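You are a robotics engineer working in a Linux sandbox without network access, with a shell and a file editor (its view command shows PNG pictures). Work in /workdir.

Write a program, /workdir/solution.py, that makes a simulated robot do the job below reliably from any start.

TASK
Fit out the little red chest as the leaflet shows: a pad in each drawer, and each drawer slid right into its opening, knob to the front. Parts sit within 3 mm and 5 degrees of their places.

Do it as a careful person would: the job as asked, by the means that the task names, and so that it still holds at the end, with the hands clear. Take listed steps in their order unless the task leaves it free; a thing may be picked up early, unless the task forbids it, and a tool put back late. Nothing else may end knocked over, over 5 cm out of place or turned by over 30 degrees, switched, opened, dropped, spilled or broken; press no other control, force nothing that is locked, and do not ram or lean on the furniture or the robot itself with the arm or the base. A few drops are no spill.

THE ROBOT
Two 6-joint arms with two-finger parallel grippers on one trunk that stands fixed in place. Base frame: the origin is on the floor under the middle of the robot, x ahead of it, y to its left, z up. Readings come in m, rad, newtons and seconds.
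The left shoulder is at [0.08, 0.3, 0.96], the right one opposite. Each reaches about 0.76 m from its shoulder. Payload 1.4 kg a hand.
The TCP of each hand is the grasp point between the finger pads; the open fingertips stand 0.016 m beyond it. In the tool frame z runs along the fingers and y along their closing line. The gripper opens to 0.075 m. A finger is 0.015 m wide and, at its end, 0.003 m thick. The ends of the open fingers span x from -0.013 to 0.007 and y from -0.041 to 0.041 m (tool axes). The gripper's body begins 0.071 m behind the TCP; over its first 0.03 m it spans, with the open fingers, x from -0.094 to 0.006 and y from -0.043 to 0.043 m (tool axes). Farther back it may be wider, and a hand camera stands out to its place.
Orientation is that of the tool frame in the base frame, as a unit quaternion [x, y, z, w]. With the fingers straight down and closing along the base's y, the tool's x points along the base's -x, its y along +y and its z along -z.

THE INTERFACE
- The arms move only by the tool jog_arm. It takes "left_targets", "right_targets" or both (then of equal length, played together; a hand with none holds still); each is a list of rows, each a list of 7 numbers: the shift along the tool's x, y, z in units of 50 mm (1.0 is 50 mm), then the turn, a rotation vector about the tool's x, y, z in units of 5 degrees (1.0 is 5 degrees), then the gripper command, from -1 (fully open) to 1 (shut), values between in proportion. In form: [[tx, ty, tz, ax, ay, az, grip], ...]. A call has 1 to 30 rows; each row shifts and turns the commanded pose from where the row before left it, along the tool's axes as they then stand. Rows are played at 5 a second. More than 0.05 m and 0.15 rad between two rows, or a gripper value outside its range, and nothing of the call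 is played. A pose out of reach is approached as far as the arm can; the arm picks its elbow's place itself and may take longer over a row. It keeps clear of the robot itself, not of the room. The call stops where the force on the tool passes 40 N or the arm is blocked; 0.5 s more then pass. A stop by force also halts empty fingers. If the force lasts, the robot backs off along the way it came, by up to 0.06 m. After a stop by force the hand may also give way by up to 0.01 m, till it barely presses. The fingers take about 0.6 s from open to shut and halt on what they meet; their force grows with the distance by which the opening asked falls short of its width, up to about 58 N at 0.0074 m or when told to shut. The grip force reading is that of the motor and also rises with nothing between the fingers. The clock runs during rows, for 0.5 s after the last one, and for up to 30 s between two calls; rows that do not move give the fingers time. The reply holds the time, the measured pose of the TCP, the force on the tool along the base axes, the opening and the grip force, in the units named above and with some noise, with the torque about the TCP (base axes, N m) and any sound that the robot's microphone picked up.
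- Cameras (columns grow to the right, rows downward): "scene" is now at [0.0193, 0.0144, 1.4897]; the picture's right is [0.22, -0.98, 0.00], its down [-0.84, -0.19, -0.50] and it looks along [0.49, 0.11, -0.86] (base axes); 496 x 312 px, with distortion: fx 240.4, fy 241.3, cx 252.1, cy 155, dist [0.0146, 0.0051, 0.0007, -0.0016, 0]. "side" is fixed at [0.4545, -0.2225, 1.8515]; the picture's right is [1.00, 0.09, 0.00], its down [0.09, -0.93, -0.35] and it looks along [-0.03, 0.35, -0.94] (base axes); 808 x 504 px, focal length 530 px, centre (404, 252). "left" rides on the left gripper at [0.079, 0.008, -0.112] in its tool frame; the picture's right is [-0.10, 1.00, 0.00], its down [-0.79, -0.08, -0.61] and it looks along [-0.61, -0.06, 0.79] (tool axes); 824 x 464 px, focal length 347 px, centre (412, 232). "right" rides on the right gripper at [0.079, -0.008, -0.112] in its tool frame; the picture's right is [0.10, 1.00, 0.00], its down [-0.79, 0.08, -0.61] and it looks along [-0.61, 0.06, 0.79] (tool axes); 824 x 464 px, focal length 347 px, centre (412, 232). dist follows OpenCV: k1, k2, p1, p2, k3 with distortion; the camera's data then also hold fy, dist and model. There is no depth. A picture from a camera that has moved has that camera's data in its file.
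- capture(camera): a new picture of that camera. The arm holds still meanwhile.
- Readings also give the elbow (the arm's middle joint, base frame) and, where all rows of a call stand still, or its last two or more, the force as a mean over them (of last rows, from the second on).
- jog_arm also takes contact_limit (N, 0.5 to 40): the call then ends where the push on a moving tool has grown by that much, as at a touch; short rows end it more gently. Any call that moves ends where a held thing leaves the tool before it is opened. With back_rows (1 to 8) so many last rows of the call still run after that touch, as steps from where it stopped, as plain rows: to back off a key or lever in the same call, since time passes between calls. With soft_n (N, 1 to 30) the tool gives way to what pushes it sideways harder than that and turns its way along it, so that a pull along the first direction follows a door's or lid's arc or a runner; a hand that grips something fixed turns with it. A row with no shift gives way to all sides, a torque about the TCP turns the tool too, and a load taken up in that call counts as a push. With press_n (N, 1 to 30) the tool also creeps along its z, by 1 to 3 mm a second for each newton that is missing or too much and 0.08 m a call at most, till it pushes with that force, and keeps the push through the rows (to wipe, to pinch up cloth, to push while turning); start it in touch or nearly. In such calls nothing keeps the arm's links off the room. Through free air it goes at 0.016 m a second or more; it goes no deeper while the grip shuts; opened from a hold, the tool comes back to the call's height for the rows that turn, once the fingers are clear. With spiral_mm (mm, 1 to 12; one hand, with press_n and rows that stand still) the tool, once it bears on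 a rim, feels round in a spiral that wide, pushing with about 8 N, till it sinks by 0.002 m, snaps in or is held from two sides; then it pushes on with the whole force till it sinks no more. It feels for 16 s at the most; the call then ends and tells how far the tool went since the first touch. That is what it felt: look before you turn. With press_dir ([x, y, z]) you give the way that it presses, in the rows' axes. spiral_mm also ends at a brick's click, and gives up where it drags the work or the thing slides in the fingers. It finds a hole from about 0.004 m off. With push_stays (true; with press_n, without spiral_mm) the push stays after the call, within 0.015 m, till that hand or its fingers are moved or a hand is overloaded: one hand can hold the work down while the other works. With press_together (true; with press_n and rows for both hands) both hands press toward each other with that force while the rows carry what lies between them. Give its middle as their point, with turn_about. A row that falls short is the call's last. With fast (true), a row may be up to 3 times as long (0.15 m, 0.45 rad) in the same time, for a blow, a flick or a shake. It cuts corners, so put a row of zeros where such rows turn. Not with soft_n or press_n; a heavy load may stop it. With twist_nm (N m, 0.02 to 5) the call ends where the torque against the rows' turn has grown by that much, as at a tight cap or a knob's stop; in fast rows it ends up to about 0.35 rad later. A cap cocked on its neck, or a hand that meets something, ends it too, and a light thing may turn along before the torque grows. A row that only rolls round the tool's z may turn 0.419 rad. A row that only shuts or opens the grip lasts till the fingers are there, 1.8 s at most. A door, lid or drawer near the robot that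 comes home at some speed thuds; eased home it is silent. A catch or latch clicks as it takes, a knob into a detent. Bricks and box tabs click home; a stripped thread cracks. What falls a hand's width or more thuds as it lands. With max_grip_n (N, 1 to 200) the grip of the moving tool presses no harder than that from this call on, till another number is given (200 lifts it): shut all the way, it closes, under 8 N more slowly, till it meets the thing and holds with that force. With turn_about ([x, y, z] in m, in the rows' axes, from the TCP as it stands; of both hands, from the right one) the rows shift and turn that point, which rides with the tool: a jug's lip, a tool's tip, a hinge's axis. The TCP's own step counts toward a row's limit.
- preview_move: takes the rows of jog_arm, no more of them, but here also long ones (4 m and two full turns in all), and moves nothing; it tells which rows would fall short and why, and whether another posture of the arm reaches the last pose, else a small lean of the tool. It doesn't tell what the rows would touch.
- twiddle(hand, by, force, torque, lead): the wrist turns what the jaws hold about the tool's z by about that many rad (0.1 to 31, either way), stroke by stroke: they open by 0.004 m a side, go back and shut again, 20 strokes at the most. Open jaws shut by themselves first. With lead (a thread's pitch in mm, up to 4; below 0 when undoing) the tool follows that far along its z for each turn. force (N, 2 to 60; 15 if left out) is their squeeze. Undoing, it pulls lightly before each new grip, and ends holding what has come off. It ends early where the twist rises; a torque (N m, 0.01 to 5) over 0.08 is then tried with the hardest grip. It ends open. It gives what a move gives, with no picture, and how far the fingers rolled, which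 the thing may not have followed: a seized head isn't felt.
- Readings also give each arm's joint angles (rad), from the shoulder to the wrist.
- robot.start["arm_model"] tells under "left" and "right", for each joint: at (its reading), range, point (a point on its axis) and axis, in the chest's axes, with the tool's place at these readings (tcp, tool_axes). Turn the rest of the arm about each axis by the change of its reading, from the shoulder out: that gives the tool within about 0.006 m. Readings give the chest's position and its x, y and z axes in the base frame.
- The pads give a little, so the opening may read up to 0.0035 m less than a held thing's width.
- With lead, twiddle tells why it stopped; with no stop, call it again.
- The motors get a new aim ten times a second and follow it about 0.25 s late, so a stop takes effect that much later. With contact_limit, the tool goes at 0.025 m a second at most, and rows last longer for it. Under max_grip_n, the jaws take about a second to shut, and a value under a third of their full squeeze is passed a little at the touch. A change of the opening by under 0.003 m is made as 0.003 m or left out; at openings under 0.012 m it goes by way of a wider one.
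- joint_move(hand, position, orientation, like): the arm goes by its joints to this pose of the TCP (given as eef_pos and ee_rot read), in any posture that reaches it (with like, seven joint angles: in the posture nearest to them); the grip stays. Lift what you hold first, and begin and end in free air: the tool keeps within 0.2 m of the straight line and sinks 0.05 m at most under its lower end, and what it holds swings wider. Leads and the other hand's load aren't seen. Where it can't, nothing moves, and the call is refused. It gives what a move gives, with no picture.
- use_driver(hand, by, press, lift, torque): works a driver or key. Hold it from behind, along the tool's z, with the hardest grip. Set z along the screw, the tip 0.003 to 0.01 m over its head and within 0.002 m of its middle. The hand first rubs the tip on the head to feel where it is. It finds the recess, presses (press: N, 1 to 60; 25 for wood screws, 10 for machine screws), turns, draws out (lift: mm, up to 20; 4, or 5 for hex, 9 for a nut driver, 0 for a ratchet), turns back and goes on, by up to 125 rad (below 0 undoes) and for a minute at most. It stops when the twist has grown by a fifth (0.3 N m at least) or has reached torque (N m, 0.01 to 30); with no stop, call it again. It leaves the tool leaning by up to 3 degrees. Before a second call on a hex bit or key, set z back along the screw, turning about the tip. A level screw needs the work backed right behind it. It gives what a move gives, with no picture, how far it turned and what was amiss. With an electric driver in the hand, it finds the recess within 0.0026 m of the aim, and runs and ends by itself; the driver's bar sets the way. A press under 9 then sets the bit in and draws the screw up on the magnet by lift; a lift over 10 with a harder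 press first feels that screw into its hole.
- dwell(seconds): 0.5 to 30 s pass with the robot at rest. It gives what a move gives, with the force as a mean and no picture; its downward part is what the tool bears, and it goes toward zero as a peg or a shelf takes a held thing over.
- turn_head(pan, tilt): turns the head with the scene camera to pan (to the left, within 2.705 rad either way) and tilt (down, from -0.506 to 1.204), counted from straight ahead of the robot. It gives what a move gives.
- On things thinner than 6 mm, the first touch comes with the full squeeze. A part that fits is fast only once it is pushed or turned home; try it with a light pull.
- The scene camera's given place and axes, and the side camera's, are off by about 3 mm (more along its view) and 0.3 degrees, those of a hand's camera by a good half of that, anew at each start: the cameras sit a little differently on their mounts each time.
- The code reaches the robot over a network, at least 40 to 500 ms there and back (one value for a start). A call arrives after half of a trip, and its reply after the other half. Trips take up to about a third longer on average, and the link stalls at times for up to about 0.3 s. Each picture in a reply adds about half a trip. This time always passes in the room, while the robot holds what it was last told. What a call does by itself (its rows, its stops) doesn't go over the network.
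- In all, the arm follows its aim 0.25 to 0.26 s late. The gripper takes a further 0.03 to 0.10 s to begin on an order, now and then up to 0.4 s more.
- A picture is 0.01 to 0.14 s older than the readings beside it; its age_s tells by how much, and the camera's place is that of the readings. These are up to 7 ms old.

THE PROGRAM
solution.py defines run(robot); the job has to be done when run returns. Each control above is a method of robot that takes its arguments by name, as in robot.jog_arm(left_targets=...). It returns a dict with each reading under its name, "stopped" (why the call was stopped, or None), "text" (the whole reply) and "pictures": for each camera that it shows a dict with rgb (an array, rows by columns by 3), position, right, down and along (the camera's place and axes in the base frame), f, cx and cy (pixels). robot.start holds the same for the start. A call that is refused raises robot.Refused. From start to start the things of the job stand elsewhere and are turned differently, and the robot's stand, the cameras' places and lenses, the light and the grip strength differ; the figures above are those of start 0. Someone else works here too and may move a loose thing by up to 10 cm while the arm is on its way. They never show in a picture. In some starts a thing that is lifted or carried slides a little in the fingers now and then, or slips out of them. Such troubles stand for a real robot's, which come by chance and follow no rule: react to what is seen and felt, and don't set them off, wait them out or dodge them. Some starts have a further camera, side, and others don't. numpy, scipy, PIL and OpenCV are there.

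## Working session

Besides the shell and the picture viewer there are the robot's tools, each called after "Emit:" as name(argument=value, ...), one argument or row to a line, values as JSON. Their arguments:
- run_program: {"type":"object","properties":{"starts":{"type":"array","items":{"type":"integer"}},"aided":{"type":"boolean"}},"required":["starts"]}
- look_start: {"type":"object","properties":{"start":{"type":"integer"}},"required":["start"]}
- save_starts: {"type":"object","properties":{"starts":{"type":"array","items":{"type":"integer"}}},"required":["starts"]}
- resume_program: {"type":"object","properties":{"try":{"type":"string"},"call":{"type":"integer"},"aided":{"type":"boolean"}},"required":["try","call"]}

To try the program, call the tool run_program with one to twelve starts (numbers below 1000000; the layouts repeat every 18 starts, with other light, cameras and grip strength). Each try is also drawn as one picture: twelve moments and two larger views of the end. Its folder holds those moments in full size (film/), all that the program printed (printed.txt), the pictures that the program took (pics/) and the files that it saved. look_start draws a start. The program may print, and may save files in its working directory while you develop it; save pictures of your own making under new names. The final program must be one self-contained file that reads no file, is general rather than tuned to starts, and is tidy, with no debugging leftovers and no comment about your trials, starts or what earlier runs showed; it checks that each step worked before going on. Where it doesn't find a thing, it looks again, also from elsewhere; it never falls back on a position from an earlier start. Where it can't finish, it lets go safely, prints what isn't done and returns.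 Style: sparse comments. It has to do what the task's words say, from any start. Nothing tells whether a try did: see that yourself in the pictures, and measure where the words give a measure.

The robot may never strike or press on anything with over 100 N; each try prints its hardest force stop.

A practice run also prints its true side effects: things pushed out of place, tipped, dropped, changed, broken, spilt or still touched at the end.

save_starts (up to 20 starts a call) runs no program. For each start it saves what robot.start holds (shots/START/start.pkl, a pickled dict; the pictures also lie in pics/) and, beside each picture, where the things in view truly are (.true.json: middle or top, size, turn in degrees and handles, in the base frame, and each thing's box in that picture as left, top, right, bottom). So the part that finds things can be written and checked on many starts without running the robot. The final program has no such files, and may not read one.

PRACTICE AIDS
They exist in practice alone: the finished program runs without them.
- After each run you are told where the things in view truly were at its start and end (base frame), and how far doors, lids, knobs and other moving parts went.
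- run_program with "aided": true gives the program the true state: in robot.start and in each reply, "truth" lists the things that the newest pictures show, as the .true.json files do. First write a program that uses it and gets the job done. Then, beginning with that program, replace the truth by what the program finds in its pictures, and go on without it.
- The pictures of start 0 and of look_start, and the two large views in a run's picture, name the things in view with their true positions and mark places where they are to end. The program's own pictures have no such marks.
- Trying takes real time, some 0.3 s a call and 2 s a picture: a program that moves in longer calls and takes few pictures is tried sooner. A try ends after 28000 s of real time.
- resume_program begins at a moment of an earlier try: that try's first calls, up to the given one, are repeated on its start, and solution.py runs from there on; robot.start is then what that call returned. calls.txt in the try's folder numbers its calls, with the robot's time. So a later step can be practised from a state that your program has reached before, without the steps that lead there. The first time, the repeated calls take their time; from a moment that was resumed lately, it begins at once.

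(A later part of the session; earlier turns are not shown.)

```bash
cd /workdir; ls; wc -l src/*.py; cat solution.py; cat src/a_geometry.py src/b_shapes.py
```

```text
dev
pics
runs
shots
solution.py
src
src_bak020
src_bak024
src_bak025
src_bak027
src_bak029
start0
   109 src/a_geometry.py
   111 src/b_shapes.py
   389 src/c_view.py
   258 src/d_arm.py
   163 src/e_world.py
   173 src/f_motions.py
   296 src/g_observer.py
   254 src/h_handler.py
   413 src/i_fitter.py
  2166 total
def run(robot):
    r=robot.dwell(seconds=0.5)
    print({k:r[k] for k in r if k.startswith('right_')})
    for c in ('right','scene'): robot.capture(camera=c)
"""Fits out the drawer chest: a pad into each drawer, each drawer into its opening.

The head camera maps the table. A hand camera measures each part against its known shape just
before it is handled, so that the arm's own errors drop out. The chest is pushed round if its
front can't be reached. Frames of things: origin under the middle, y from front to back, z up.
"""
import contextlib
import functools
import itertools

import cv2
import numpy as np
from scipy.spatial import cKDTree
from scipy.spatial.transform import Rotation

TABLE = 0.74
SIDE = {"left": 1.0, "right": -1.0}
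UP = np.array([0.0, 0.0, 1.0])


# ---------------------------------------------------------------- poses

def pose(R=np.eye(3), p=(0.0, 0.0, 0.0)):
    T = np.zeros(np.broadcast_shapes(np.shape(R)[:-2], np.shape(p)[:-1]) + (4, 4))
    T[..., :3, :3], T[..., :3, 3], T[..., 3, 3] = R, p, 1
    return T


def shift(x=0.0, y=0.0, z=0.0):
    return pose(p=np.stack(np.broadcast_arrays(x, y, z), -1))


def about(axis, angle):
    T = pose(p=np.zeros(np.shape(angle) + (3,)))
    i, j = (axis + 1) % 3, (axis + 2) % 3
    T[..., i, i] = T[..., j, j] = np.cos(angle)
    T[..., j, i], T[..., i, j] = np.sin(angle), -np.sin(angle)
    return T


rx, ry, rz = (functools.partial(about, axis) for axis in range(3))


def inv(T):
    R = np.swapaxes(T[..., :3, :3], -1, -2)
    return pose(R, -(R @ T[..., :3, 3:])[..., 0])


def apply(T, points):
    return np.asarray(points) @ np.swapaxes(T[..., :3, :3], -1, -2) + T[..., None, :3, 3]


def rotvec(T):
    return Rotation.from_matrix(T[..., :3, :3]).as_rotvec()


def from_vector(v):
    return pose(Rotation.from_rotvec(v[3:]).as_matrix(), v[:3])


def to_vector(T):
    return np.concatenate([T[..., :3, 3], rotvec(T)], -1)


def on_table(x, y, yaw):
    return shift(x, y, TABLE) @ rz(yaw)


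def yaw_of(T):
    return np.arctan2(T[..., 1, 0] - T[..., 0, 1], T[..., 0, 0] + T[..., 1, 1])


def flat(T):
    return on_table(T[0, 3], T[1, 3], yaw_of(T))


def askew(T):
    """Whether a thing at T lies on something else than the table."""
    return bool(T[2, 2] < np.cos(0.13) or T[2, 3] > TABLE + 0.013)


def turned(T):
    return T @ rz(np.pi)


def raised(T, height):
    return shift(z=height) @ T


def facing(T, like):
    return turned(T) if T[:3, 1] @ like[:3, 1] < 0 else T


def wrap(a):
    return (a + np.pi) % (2 * np.pi) - np.pi


def gap(A, B):
    """Distance and angle between two poses."""
    cos = ((A[..., :3, :3] * B[..., :3, :3]).sum((-1, -2)) - 1) / 2
    return np.linalg.norm(A[..., :3, 3] - B[..., :3, 3], axis=-1), np.arccos(np.clip(cos, -1, 1))


def apart(A, B, distance, angle):
    return bool(np.any(np.array(gap(A, B)) > (distance, angle)))


def grid(*axes):
    return np.stack(np.meshgrid(*axes, indexing="ij"), -1).reshape(-1, len(axes))

# ---------------------------------------------------------------- shapes

# Colours of top and side faces, relative to the grey of the table top.
COLOURS = {
    "red": ((0.94, 0.56, 0.59), (0.36, 0.03, 0.06)), "gold": ((1.5, 1.2, 0.55), (0.62, 0.47, 0.06)),
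    "teal": ((0.9, 1.43, 1.33), (0.28, 0.68, 0.58)), "yellow": ((1.6, 1.52, 1.04), (0.79, 0.7, 0.26)),
    "pink": ((1.72, 1.31, 1.46), (0.84, 0.5, 0.58)), "purple": ((1.4, 1.27, 1.58), (0.63, 0.5, 0.68)),
    "cream": ((1.52, 1.45, 1.3), (0.84, 0.77, 0.66)), "black": ((0.28, 0.26, 0.26), (0.14, 0.12, 0.11)),
    "lining": ((1.35, 1.33, 1.33), (1.16, 1.13, 1.1)), "bevel": ((0.28, 0.26, 0.26),) * 2,
}
# The leaflet's order: lower left, lower right, upper left, upper right.
DRAWERS = ("teal", "yellow", "pink", "purple")
PADS = ("black", "black", "cream", "cream")
CELL_X, CELL_Z, CELL_HALF, CELL_HEIGHT = 0.03075, (0.020, 0.0555), 0.02875, 0.0315
FRONT = -0.047


class Shape:
    """A thing made of coloured boxes (colour, x0, x1, y0, y1, z0, z1 in mm)."""

    def __init__(self, half, height, boxes):
        self.half, self.height, self.boxes = np.array(half), height, boxes
        self.colour = np.array([COLOURS[b[0]] for b in boxes])
        limits = np.array([b[1:] for b in boxes]).reshape(-1, 3, 2) / 1000
        self.lo, self.hi = limits.min(2), limits.max(2)
        points, along = [], []
        for box, lo, hi in zip(boxes, self.lo, self.hi):
            for axis in np.flatnonzero(hi - lo > 0.0135):
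                spans = list(zip(lo, hi))
                spans[axis] = np.linspace(lo[axis] + 0.003, hi[axis] - 0.003,
                                          int((hi - lo)[axis] / 0.004))
                points.append(grid(*spans))
                along.append(np.tile(np.eye(3)[axis], (len(points[-1]), 1)))
        edges = np.hstack([np.vstack(points), np.vstack(along)])
        edges = edges[np.unique(np.round(edges / 0.001), axis=0, return_index=True)[1]]
        self.edge, self.edge_along = edges[:, :3], edges[:, 3:]


def chest_shape():
    boxes = [("gold", -60.5, 60.5, -44, 44, 0, 16), ("red", -63.5, 63.5, 43, 47, 16, 91)]
    boxes += [("red", x - 2, x + 2, -47, 47, 16, 91) for x in (-61.5, 0, 61.5)]
    boxes += [("red", -63.5, 63.5, -47, 47, z, z + 4) for z in (16, 51.5, 87)]
    for s in (-1, 1):
        boxes += [("gold", s * 53.8, s * 55.2, -39.2, 39.2, 90, 91.1),
                  ("gold", -55.2, 55.2, s * 37.8, s * 39.2, 90, 91.1)]
    return Shape((0.0635, 0.047), 0.091, boxes)


def drawer_shape(colour):
    boxes = [("lining", -25, 25, -42, 42, 1, 3), (colour, -28, 28, -45, 45, 0, 1),
             ("gold", -5.5, 5.5, -60, -54, 9.5, 20.5), ("gold", -3, 3, -54, -45, 12, 18)]
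    for s in (-1, 1):
        boxes += [(colour, s * 25.1, s * 28, -45, 45, 0, 30),
                  (colour, -28, 28, s * 42.1, s * 45, 0, 30),
                  ("lining", s * 25, s * 25.1, -42, 42, 3, 29.9),
                  ("lining", -25, 25, s * 42, s * 42.1, 3, 29.9)]
    return Shape((0.028, 0.045), 0.030, boxes)


def pad_shape(colour, width=None):
    if colour == "black":
        boxes = [("black", 24.2, -39.4, 39.4, 1.6, 20.2), ("black", 22.6, -41, 41, 1.6, 20.2),
                 ("bevel", 22.6, -39.4, 39.4, 1.6, 21.8)]
    else:
        boxes = [("cream", 24.5, -40.5, 40.5, 0, 13), ("cream", 23.5, -41.5, 41.5, 0, 13)]
        boxes += [("cream", 23, y - 8.9, y + 8.9, 13, 20.5) for y in (-31.1, -10.4, 10.4, 31.1)]
    squeeze = 500 * width / boxes[0][1] if width else 1.0
    return Shape((0.0245, 0.0415), 0.022, [(name, -x * squeeze, x * squeeze, *rest) for name, x, *rest in boxes])


class Shapes(dict):
    """Shapes by kind. The pads are foam: (colour, width) is one that is squeezed to that width."""

    def __missing__(self, kind):
        return self.setdefault(kind, pad_shape(*kind))


SHAPES = Shapes(chest=chest_shape(), **{c: drawer_shape(c) for c in DRAWERS}, **{c: pad_shape(c) for c in PADS})


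def cast(origin, rays, items):
    """Distance and expected colour along rays, for items given as (kind, pose)."""
    depth = np.full(len(rays), np.inf)
    colour = np.ones((len(rays), 3))
    for kind, T in items:
        shape = SHAPES[kind]
        o = apply(inv(T), origin)[0]
        d = rays @ T[:3, :3] + 1e-12
        a, b = (shape.lo.min(0) - o) / d, (shape.hi.max(0) - o) / d
        near = np.flatnonzero(np.minimum(a, b).max(1) < np.maximum(a, b).min(1))
        d = d[near]
        a, b = (shape.lo - o) / d[:, None], (shape.hi - o) / d[:, None]
        enter = np.minimum(a, b)
        t = enter.max(2)
        t[(t > np.maximum(a, b).min(2)) | (t < 0)] = np.inf
        box = t.argmin(1)
        t = t.min(1)
        hit = np.flatnonzero(t < depth[near])
        axis = enter[hit, box[hit]].argmax(1)
        lit = np.clip(-np.sign(d[hit, axis]) * T[2, axis], 0, 1)[:, None] ** 2
        shade = np.ones(len(hit))
        if kind == "chest":
            p = o + t[hit, None] * d[hit]
            inside = (abs(p[:, 0]) < 0.06) & (abs(p[:, 1]) < 0.0469) & (abs(p[:, 2] - 0.0535) < 0.034)
            shade[inside] = (0.6 + 0.2 * lit[inside, 0]) * np.exp((FRONT - p[inside, 1]) / 0.04)
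            lit[inside] = 0
        top, side = shape.colour[box[hit]].transpose(1, 0, 2)
        depth[near[hit]] = t[hit]
        colour[near[hit]] = (lit * top + (1 - lit) * side) * shade[:, None]
    return depth, colour
```

```bash
cd /workdir; cat src/d_arm.py src/e_world.py
```

```text
# ---------------------------------------------------------------- arms

UPPER, FORE, FORE_BEND, WRIST, HAND, HAND_OFFSET = 0.264, 0.2522, 0.2403, 0.074, 0.1662, 0.0446
LOW = np.array([-2.58, -1.536, 0.36, -1.536, 0.035, -2.059])
HIGH = np.array([2.58, 2.059, 3.054, 1.536, 3.107, 2.059])
PARK = np.array([-1.15, -0.1, 1.85, 1.3, np.pi / 2, 0.0])
WIDEST, GRIP_N = 0.075, 10
FAST, STEADY, SLOW, CREEP = 0.03, 0.018, 0.008, 0.002


class Trouble(Exception):
    """A step went otherwise than planned; the table has to be looked at anew."""


class NoWay(Trouble):
    """Nothing was found, or no step; the next try is less choosy."""


def tool(yaw, lean, side=0.0):
    """Fingers down with the camera looking along yaw; lean points them that way, side to its left."""
    return rz(yaw) @ rx(side) @ ry(np.pi - lean)


def camera_pose(picture):
    u, _, v = np.linalg.svd(np.c_[picture["right"], picture["down"], picture["along"]])
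    return pose(u @ v, picture["position"])


def finger_balls():
    balls = []
    for z in (15, 8, 1, -8, -18, -28, -39, -50):
        far = np.interp(z, (-67, -43, 1, 16), (-60, -54, -23, -9))
        thick = np.interp(z, (-50, -5, 16), (25, 9, 2))
        balls += [(2, 1, z, 1), (2, thick - 1, z, 1), (far + 1, 1, z, 1), (far / 2, 0.8 * thick - 1, z, 1)]
    return np.array(balls) / 1000


FINGER_BALLS = finger_balls()
HAND_BALLS = np.vstack([grid((-82, -57, -32, -7), (-31, 0, 31), (-78,), (13,)),
                        grid((-44.6,), (0,), (-120, -166), (38,)), grid((30, 55), (0,), (-124,), (14,)),
                        [(80, 0, -114, 22), (90, 0, -128, 22)]]) / 1000


def hand_balls(opening):
    finger = FINGER_BALLS + (0, opening / 2, 0, 0)
    return np.vstack([finger, finger * (1, -1, 1, 1), HAND_BALLS])


def placed(T, balls):
    points = apply(T.astype(np.float32), balls[:, :3].astype(np.float32))
    return np.concatenate([points, np.broadcast_to(balls[:, 3:], points.shape[:-1] + (1,))], -1, dtype=np.float32)


class Arm:
    """An arm in the head camera's map. Its joint offsets are learnt from what its camera sees."""

    def __init__(self, robot, name):
        self.robot, self.name, self.side = robot, name, SIDE[name]
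        self.base = np.array([0.06, 0.3 * self.side, 0.96])
        self.offset = np.zeros(9)
        self.doubt = np.diag(np.square([0.01, 0.018, 0.025, 0.045, 0.035, 0.055, 0.005, 0.005, 0.002]))
        self.read(robot.start)
        self.aim, self.heading, self.trim = self.q.copy(), np.zeros(6), np.zeros((2, 6))
        self.span, self.load, self.held, self.snags, self.lags = WIDEST, None, None, [], 0
        self.lens, self.grey = robot.start["pictures"][name], np.full(3, 140.0)
        self.mount = inv(self.pose) @ camera_pose(self.lens)

    def read(self, reply):
        self.q = np.delete(reply[self.name + "_joint angles"], 2)
        self.opening = reply[self.name + "_opening"]

    def chain(self, q, offset):
        """Poses of the elbow, the wrist and the tool."""
        a, b, c, d, e, f = np.moveaxis(q + offset[:6], -1, 0)
        elbow = shift(*(self.base + offset[6:])) @ rz(-self.side * a) @ shift(0.02) @ ry(b) @ shift(z=UPPER) @ ry(c)
        wrist = elbow @ ry(-FORE_BEND) @ shift(z=FORE) @ ry(FORE_BEND + d)
        hand = wrist @ shift(z=WRIST) @ rx(self.side * (np.pi / 2 - e)) @ rz(-self.side * f)
        return elbow, wrist, hand @ shift(HAND_OFFSET, 0, HAND)

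    def forward(self, q):
        return self.chain(q, self.offset)[2]

    @property
    def pose(self):
        return self.forward(self.q)

    def joints(self, T):
        """Joint readings for tool poses, and the slack left to the limits (below 0: out of reach)."""
        x, y, z = np.moveaxis((T @ (-HAND_OFFSET, 0, -HAND, 1))[..., :3] - self.base - self.offset[6:], -1, 0)
        yaw = np.arctan2(y, x)
        A = rz(-yaw) @ T
        pitch = np.arctan2(A[..., 0, 2], A[..., 2, 2]) % (2 * np.pi)
        side = -np.arcsin(np.clip(A[..., 1, 2], -1, 1))
        roll = np.arctan2(A[..., 1, 0], A[..., 1, 1])
        r, z = np.hypot(x, y) - 0.02 - WRIST * np.sin(pitch), z - WRIST * np.cos(pitch)
        bend = np.arccos(np.clip((r * r + z * z - UPPER ** 2 - FORE ** 2) / (2 * UPPER * FORE), -1, 1))
        lift = np.arctan2(r, z) - np.arctan2(FORE * np.sin(bend), UPPER + FORE * np.cos(bend))
        q = np.stack([-self.side * yaw, lift, bend + FORE_BEND, pitch - lift - bend - FORE_BEND,
                      np.pi / 2 - self.side * side, -self.side * roll], -1) - self.offset[:6]
        return q, np.minimum((q - LOW) * (1, 1, 0.25, 1, 1, 1), HIGH - q).min(-1) - 0.02

    def nearest(self, T):
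        return np.clip(self.joints(T)[0], LOW + (0.04, 0.04, 0.2, 0.04, 0.04, 0.04), HIGH - 0.04)

    def carried(self, T):
        """The load as items, with the tool at T."""
        return self.load.squeezed(self.opening).items(T @ self.held) if self.load else []

    def solids(self):
        """Convex solids that cover the arm, as another camera sees it."""
        elbow, wrist, _ = (T[:3, 3] for T in self.chain(self.q, self.offset))
        cube, balls = grid(*[(-1, 1)] * 3), placed(self.pose, hand_balls(self.opening))
        links = [np.vstack([a + 0.06 * cube, b + 0.06 * cube]) for a, b in ((self.base, elbow), (elbow, wrist))]
        links.append((balls[:, None, :3] + (balls[:, None, 3:] + 0.008) * cube).reshape(-1, 3))
        return links + [corners(*item, 0.008) for item in self.carried(self.pose)]

    def balls(self, q, opening):
        """Balls (x, y, z, radius) that fill the hand and the forearm."""
        elbow, wrist, hand = self.chain(q, self.offset)
        forearm = grid([0], [0], (0.13, 0.19, FORE), [0.036])
        return np.concatenate([placed(hand, hand_balls(opening)), placed(elbow @ ry(-FORE_BEND), forearm)], -2)

    def friction(self, q, heading):
        """How far the command has to lead each joint to move it that way."""
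        reach = UPPER * np.sin(q[1]) + FORE * np.sin(q[1] + q[2] - FORE_BEND)
        band = np.array([0.0035, 0.002 + 0.024 * max(reach, 0.2), 0.0065, 0.004, 0.0045, 0.004])
        return heading * band + np.where(heading > 0, *self.trim)

    def play(self, aims, moving=True):
        """Send the arm after these joint aims, one a row."""
        way, angle = gap(self.forward(self.aim), self.forward(aims[0]))
        aims = np.vstack([np.linspace(self.aim, aims[0], int(max(way / 0.04, angle / 0.13)) + 2)[1:], aims[1:]])
        poses = self.chain(np.vstack([self.aim, aims]), np.zeros(9))[2]
        rows = to_vector(inv(poses[:-1]) @ poses[1:]) / np.repeat((0.05, np.radians(5)), 3)
        rows = np.c_[rows, np.full(len(rows), 1 - 2 * self.span / WIDEST)]
        for first in range(0, len(rows), 30):
            reply = self.robot.jog_arm(**{self.name + "_targets": rows[first:first + 30].tolist()},
                                       max_grip_n=GRIP_N)
            self.read(reply)
            self.aim = aims[first:first + 30][-1]
            if moving:
                self.lags = (self.lags + 1) * (gap(self.forward(self.aim), self.pose)[0] > 0.035)
            halted = reply["stopped"] or " short" in reply["text"]
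            if halted or moving and self.lags > 1:
                self.aim = self.q.copy()
            if moving and (halted or self.lags):
                self.snags.append(self.pose)
                raise Trouble(f"the {self.name} arm was stopped: {reply['stopped'] or 'it fell short'}")

    def follow(self, corners, pace, free=True):
        """Move the joints through these corners, the tool going pace metres a row."""
        aims, aim, last = [], self.aim, self.q
        asked = np.zeros(6, bool)
        for corner in corners:
            samples = self.forward(np.linspace(last, corner, 9))
            way, angle = gap(samples[:-1], samples[1:])
            count = int(max(8 * way.max() / pace, 8 * angle.max() / min(0.1, 8 * pace),
                            abs(corner - last).max() / min(0.08, 8 * pace))) + 1
            moving = abs(corner - last) > 0.0008
            self.heading = np.where(moving, np.sign(corner - last), self.heading)
            asked |= moving
            for q in np.linspace(last, corner, count + 1)[1:]:
                aim = np.where(asked, q + self.friction(q, self.heading), aim)
                aims.append(aim)
            last = corner
        self.play(np.array(aims + aims[-1:] * (pace > SLOW)))
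        if free:
            J = to_vector(inv(self.pose) @ self.forward(self.q + 1e-4 * np.eye(6))) * np.repeat((1e4, 1e3), 3)
            miss = self.aim - self.q - self.friction(last, self.heading)
            miss = np.linalg.solve(J @ J.T + 0.1 ** 2 * np.eye(6), J @ J.T @ miss).clip(-0.008, 0.008) * asked
            self.trim = np.clip(self.trim + 0.55 * miss * [self.heading > 0, self.heading < 0], -0.02, 0.02)

    def line(self, poses, pace, free=True):
        """Move the tool straight from pose to pose."""
        path, last = [], self.pose
        for T in poses:
            way, angle = gap(last, T)
            step = to_vector(inv(last) @ T)
            count = int(max(way / max(2 * pace, 0.01), angle / 0.1)) + 1
            path += [last @ from_vector(step * (i + 1) / count) for i in range(count)]
            last = T
        q, slack = self.joints(np.array(path))
        if slack.min() < -0.015:
            raise Trouble(f"out of the {self.name} arm's reach")
        self.follow(q, pace, free)

    def settle(self, T, within=0.001):
        for _ in range(4):
            way, angle = gap(self.pose, T)
            if way < within and angle < 8 * within:
                break
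            self.line([T], SLOW)
            if gap(self.pose, T)[0] > 0.013:
                raise Trouble(f"the {self.name} hand has met something")

    def grip(self, span):
        self.span = span
        for _ in range(6):
            before = self.opening
            self.play(np.tile(self.aim, (2, 1)), moving=False)
            if abs(self.opening - span) < 0.001 or abs(self.opening - before) < 0.0005:
                break

    def empty(self):
        """Shut the fingers to feel whether the load has slipped out."""
        self.grip(0.0)
        if self.opening < SHUT:
            self.load.last, self.load = flat(self.pose @ self.held), None
        return self.load is None

    def park(self):
        """End a move to the parking place by its joints, which also sets the command anew."""
        T = self.chain(PARK, np.zeros(9))[2]
        turn = Rotation.from_matrix(T[:3, :3]).as_quat().tolist()
        self.read(self.robot.joint_move(hand=self.name, position=T[:3, 3].tolist(), orientation=turn,
                                        like=np.insert(PARK, 2, 0.0).tolist()))
        self.aim = PARK.copy()

    def view(self, picture, T, opening):
        fingers = [(FINGER + (0, opening / 2, 0)) * (1, s, 1) for s in (1, -1)]
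        return View(picture, T @ self.mount, [apply(T, solid) for solid in [BODY] + fingers], T[:2, 3], self.grey)

    def look(self):
        for _ in range(3):
            picture = self.robot.capture(camera=self.name)["pictures"][self.name]
            if gap(camera_pose(picture), self.chain(self.q, np.zeros(9))[2] @ self.mount)[0] < 0.0015:
                break
            self.read(self.robot.dwell(seconds=0.5))
        view = self.view(picture, self.pose, self.opening)
        self.grey = view.grey
        return view

    @functools.lru_cache(maxsize=None)
    def window(self, opening):
        """A view in the tool's frame, and how far each pixel is clear of the fingers and the border."""
        view = self.view(self.lens, pose(), opening)
        inner = cv2.distanceTransform(np.pad(view.open, 1).astype(np.uint8), cv2.DIST_L2, 3)[1:-1, 1:-1]
        return view, np.minimum(inner / 45, 1)

    def learn(self, seen, mapped, scatter):
        """Correct the joint offsets by a thing that stands on the table; returns its pose after that."""
        def place(offset):
            T = self.chain(self.q, offset)[2] @ relative
            return np.r_[T[:3, 3] - mapped[:3, 3], rotvec(T @ inv(mapped))]

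        relative = inv(self.pose) @ seen
        miss = place(self.offset)
        H = np.stack([place(self.offset + 1e-4 * step) - miss for step in np.eye(9)], 1) / 1e-4
        noise = np.hypot((0.003, 0.003, 0.001, 0.006, 0.006, 0.03), 1.5 * scatter)
        self.doubt += np.diag([0.002 ** 2] * 6 + [0.0005 ** 2] * 3)
        for shifted in ([0, 1, 5], [2, 3, 4]):
            if miss @ np.linalg.solve(H @ self.doubt @ H.T + np.diag(noise ** 2), miss) > 5.5 ** 2:
                noise[shifted] = 1.0
        gain = self.doubt @ H.T @ np.linalg.inv(H @ self.doubt @ H.T + np.diag(noise ** 2))
        self.offset, self.doubt = self.offset - gain @ miss, self.doubt - gain @ H @ self.doubt
        return self.pose @ relative


# ---------------------------------------------------------------- the table and what is on it

STEP = 0.01
GROUND = grid(np.arange(80) * STEP + 0.1, np.arange(160) * STEP - 0.8)
WITHIN_REACH = np.hypot(GROUND[:, 0] - 0.06, abs(GROUND[:, 1]) - 0.3) < 0.85


def home(cell):
    return shift(CELL_X * (-1, 1)[cell % 2], FRONT + 0.045, CELL_Z[cell // 2])


def corners(kind, T, margin=0.0):
    if kind == "leaflet":
        w, h = LEAFLET_SIZE
        board = apply(rx(np.pi / 2 - LEAFLET_LEAN), grid((-w / 2, w / 2), (0, h), [0.0]))
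        return apply(T, np.vstack([board, grid((-w / 2, w / 2), [0.193], [0.0])]))
    return apply(T, grid(*zip(SHAPES[kind].lo.min(0) - margin, SHAPES[kind].hi.max(0) + margin)))


@functools.lru_cache(maxsize=None)
def outline(kind):
    """Small balls round a thing's sides."""
    (w, d), h = SHAPES[kind].half - 0.003, SHAPES[kind].height - 0.003
    heights = np.linspace(0.003, h, 4 if kind == "chest" else 2)
    balls = [grid((-w, w), np.linspace(-d, d, 7), heights, [0.003]),
             grid(np.linspace(-w, w, int(w / 0.007))[1:-1], (-d, d), heights, [0.003])]
    return np.vstack(balls + [[(0, -0.054, 0.015, 0.007)]] * (kind in DRAWERS))


def box_distance(balls, T, half):
    """Least distance of each row of balls from a box."""
    top = T[2, 3] + abs(T[2, :3]) @ half
    low = (balls[..., 2] - balls[..., 3]).reshape(-1, balls.shape[-2]).min(0) < top + 0.04
    balls = balls[..., low, :]
    out = abs((balls[..., :3] - T[:3, 3].astype(np.float32)) @ T[:3, :3].astype(np.float32)) - np.float32(half)
    x, y, z = np.moveaxis(np.maximum(out, 0), -1, 0)
    return (np.sqrt(x * x + y * y + z * z) - balls[..., 3]).min(-1, initial=0.04)


class Thing:
    """A thing of the job, with what is inside it; T is None while it is held or its place is unknown."""

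    def __init__(self, kind, last=None):
        self.kind, self.inside, self.T, self.last = kind, [], None, last
        self.sighted, self.tamped, self.poked = None, 0, 0

    def seated(self):
        return bool(self.inside) and np.allclose(self.inside[0][1], SEATED)

    def lose(self):
        self.last, self.T = self.T, None

    def squeezed(self, width):
        return Thing((self.kind, round(width, 4))) if self.kind in PADS else self

    def items(self, T=None):
        T = self.T if T is None else T
        return [(self.kind, T)] + [(kind, T @ place) for kind, place in self.inside]

    def distance(self, balls):
        found = []
        for kind, T in self.items():
            shape = SHAPES[kind]
            if kind == self.kind or kind in DRAWERS:
                found.append(box_distance(balls, T @ shift(z=shape.height / 2), np.r_[shape.half, shape.height / 2]))
            if kind in DRAWERS:
                found.append(box_distance(balls, T @ shift(0, -0.0525, 0.015), np.array([0.006, 0.0075, 0.006])))
        return np.min(found, 0)


class World:
    """Where the leaflet, the chest and the loose parts are, and where the table top is bare."""

    def __init__(self):
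        self.leaflet = self.ground = self.bare = None
        self.chest, self.drawers = Thing("chest"), [Thing(kind) for kind in DRAWERS]
        self.parts = self.drawers + [Thing(kind) for kind in PADS]
        self.out = []

    def set_in(self, cell, out):
        """Note that this cell's drawer is in the chest and stands out by so much."""
        self.out[cell:cell + 1] = [out]
        self.parts = [part for part in self.parts if part is not self.drawers[cell]]
        self.chest.inside = [item for i, out in enumerate(self.out)
                             for item in self.drawers[i].items(home(i) @ shift(y=-out))]

    def take_out(self, T):
        """Note that the drawer set in last stands on the table after all."""
        drawer = self.drawers[len(self.out) - 1]
        drawer.T, self.out, self.parts = T, self.out[:-1], self.parts + [drawer]
        self.chest.inside = self.chest.inside[:2 * len(self.out)]

    def things(self, *but):
        return [thing for thing in [self.chest] + self.parts if thing.T is not None and thing not in but]

    def items(self, *but):
        return [item for thing in self.things(*but) for item in thing.items()]

    def spots(self, thing):
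        """Where to look for a thing."""
        keep = WITHIN_REACH.copy()
        if self.leaflet is not None:
            local = apply(inv(self.leaflet), np.c_[GROUND, np.zeros(len(GROUND))])
            keep &= (local[:, 1] < -0.015) | (abs(local[:, 0]) > 0.225)
        if self.ground is not None:
            near = thing.last is not None and np.linalg.norm(GROUND - thing.last[:2, 3], axis=1) < 0.11
            keep &= (self.bare.ravel() > 0) | near
        return GROUND[keep]

    def map_ground(self, view):
        """Find how far each spot lies inside the bare table top; the job's things count as bare."""
        light, tint = tones(cv2.GaussianBlur(view.rgb, (0, 0), 0.7))
        bare = (np.linalg.norm(tint, axis=2) < 0.035) & (light > -0.55) & (light < 0.4)
        bare = np.maximum(bare * view.open, 1 - view.beside([corners(*item, 0.008) for item in self.items()], 2))
        bare = view.sample(bare, view.project(np.c_[GROUND, np.full(len(GROUND), TABLE)])) > 0.7
        bare = bare.reshape(80, 160).astype(np.uint8)
        cells = np.round((np.vstack([corners(*item) for item in self.items()])[:, :2] - GROUND[0]) / STEP)
        known = cv2.fillConvexPoly(np.zeros_like(bare), cv2.convexHull(cells[:, ::-1].astype(np.int32)), 1)
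        bare = cv2.morphologyEx(bare | known, cv2.MORPH_OPEN, np.ones((5, 5), np.uint8)) | known
        labels = cv2.connectedComponents(bare, connectivity=4)[1]
        bare = (labels == labels[known > 0][0]) & (cv2.distanceTransform(1 - known, cv2.DIST_L2, 5) * STEP < 0.14)
        self.ground = np.maximum(cv2.distanceTransform(bare.astype(np.uint8), cv2.DIST_L2, 5) * STEP, 0.03 * known)
        self.ground = self.ground.astype(np.float32)
        self.bare = cv2.dilate(np.float32(self.ground > 0), np.ones((7, 7), np.uint8))

    def claim(self, thing):
        """Leave the hand room to work round a thing that stands at the edge of the bare table top."""
        self.bare[(np.linalg.norm(GROUND - thing.T[:2, 3], axis=1) < 0.09).reshape(self.bare.shape)] = 1

    def footing(self, kind, places):
        """How far inside the bare table top a thing would stand at these places."""
        cells = (corners(kind, places)[..., :2] - GROUND[0]) / STEP
        return View.sample(self.ground, cells[..., ::-1]).min(-1)

    def room(self, balls):
        """Distance of each row of balls from the robot's beam and shoulders, and from the leaflet."""
        x, y, z, r = np.moveaxis(balls, -1, 0)
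        shoulder = np.sqrt((x - 0.06) ** 2 + (abs(y) - 0.3) ** 2 + (z - z.clip(0.88, 1.0)) ** 2) - r - 0.063
        found = np.minimum(box_distance(balls, shift(0.05, 0, 0.85), np.array([0.127, 0.43, 0.058])), shoulder.min(-1))
        if self.leaflet is not None:
            board = self.leaflet @ rx(np.pi / 2 - LEAFLET_LEAN) @ shift(0, LEAFLET_SIZE[1] / 2, -0.04)
            found = np.minimum(found, box_distance(balls, board, np.r_[np.divide(LEAFLET_SIZE, 2), 0.04] + 0.008))
        return found

    def headroom(self, balls):
        """Height of each row of balls over the table, or over what may lie beyond its bare part."""
        height = balls[..., 2] - balls[..., 3] - TABLE
        if self.ground is not None:
            cells = (balls[..., :2] - GROUND[0]) / STEP
            height = height - 0.05 * (1 - View.sample(self.bare, cells[..., ::-1]))
        return height.min(-1)

    def overhang(self, kind, places):
        """Whether a part carried at these places is over another thing (1), close to that or not (0)."""
        w, d = SHAPES[kind].half
        balls = placed(places, grid((-w, w), (-d, 0, d), [0.0], [0.0]))
        balls[..., 2] = TABLE + 0.01
        return np.clip(1 - np.min([thing.distance(balls) for thing in self.things()], 0, initial=1) / 0.02, 0, 1)

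    def clearance(self, balls, *but):
        return np.min([self.room(balls)] + [thing.distance(balls) for thing in self.things(*but)], 0)
```

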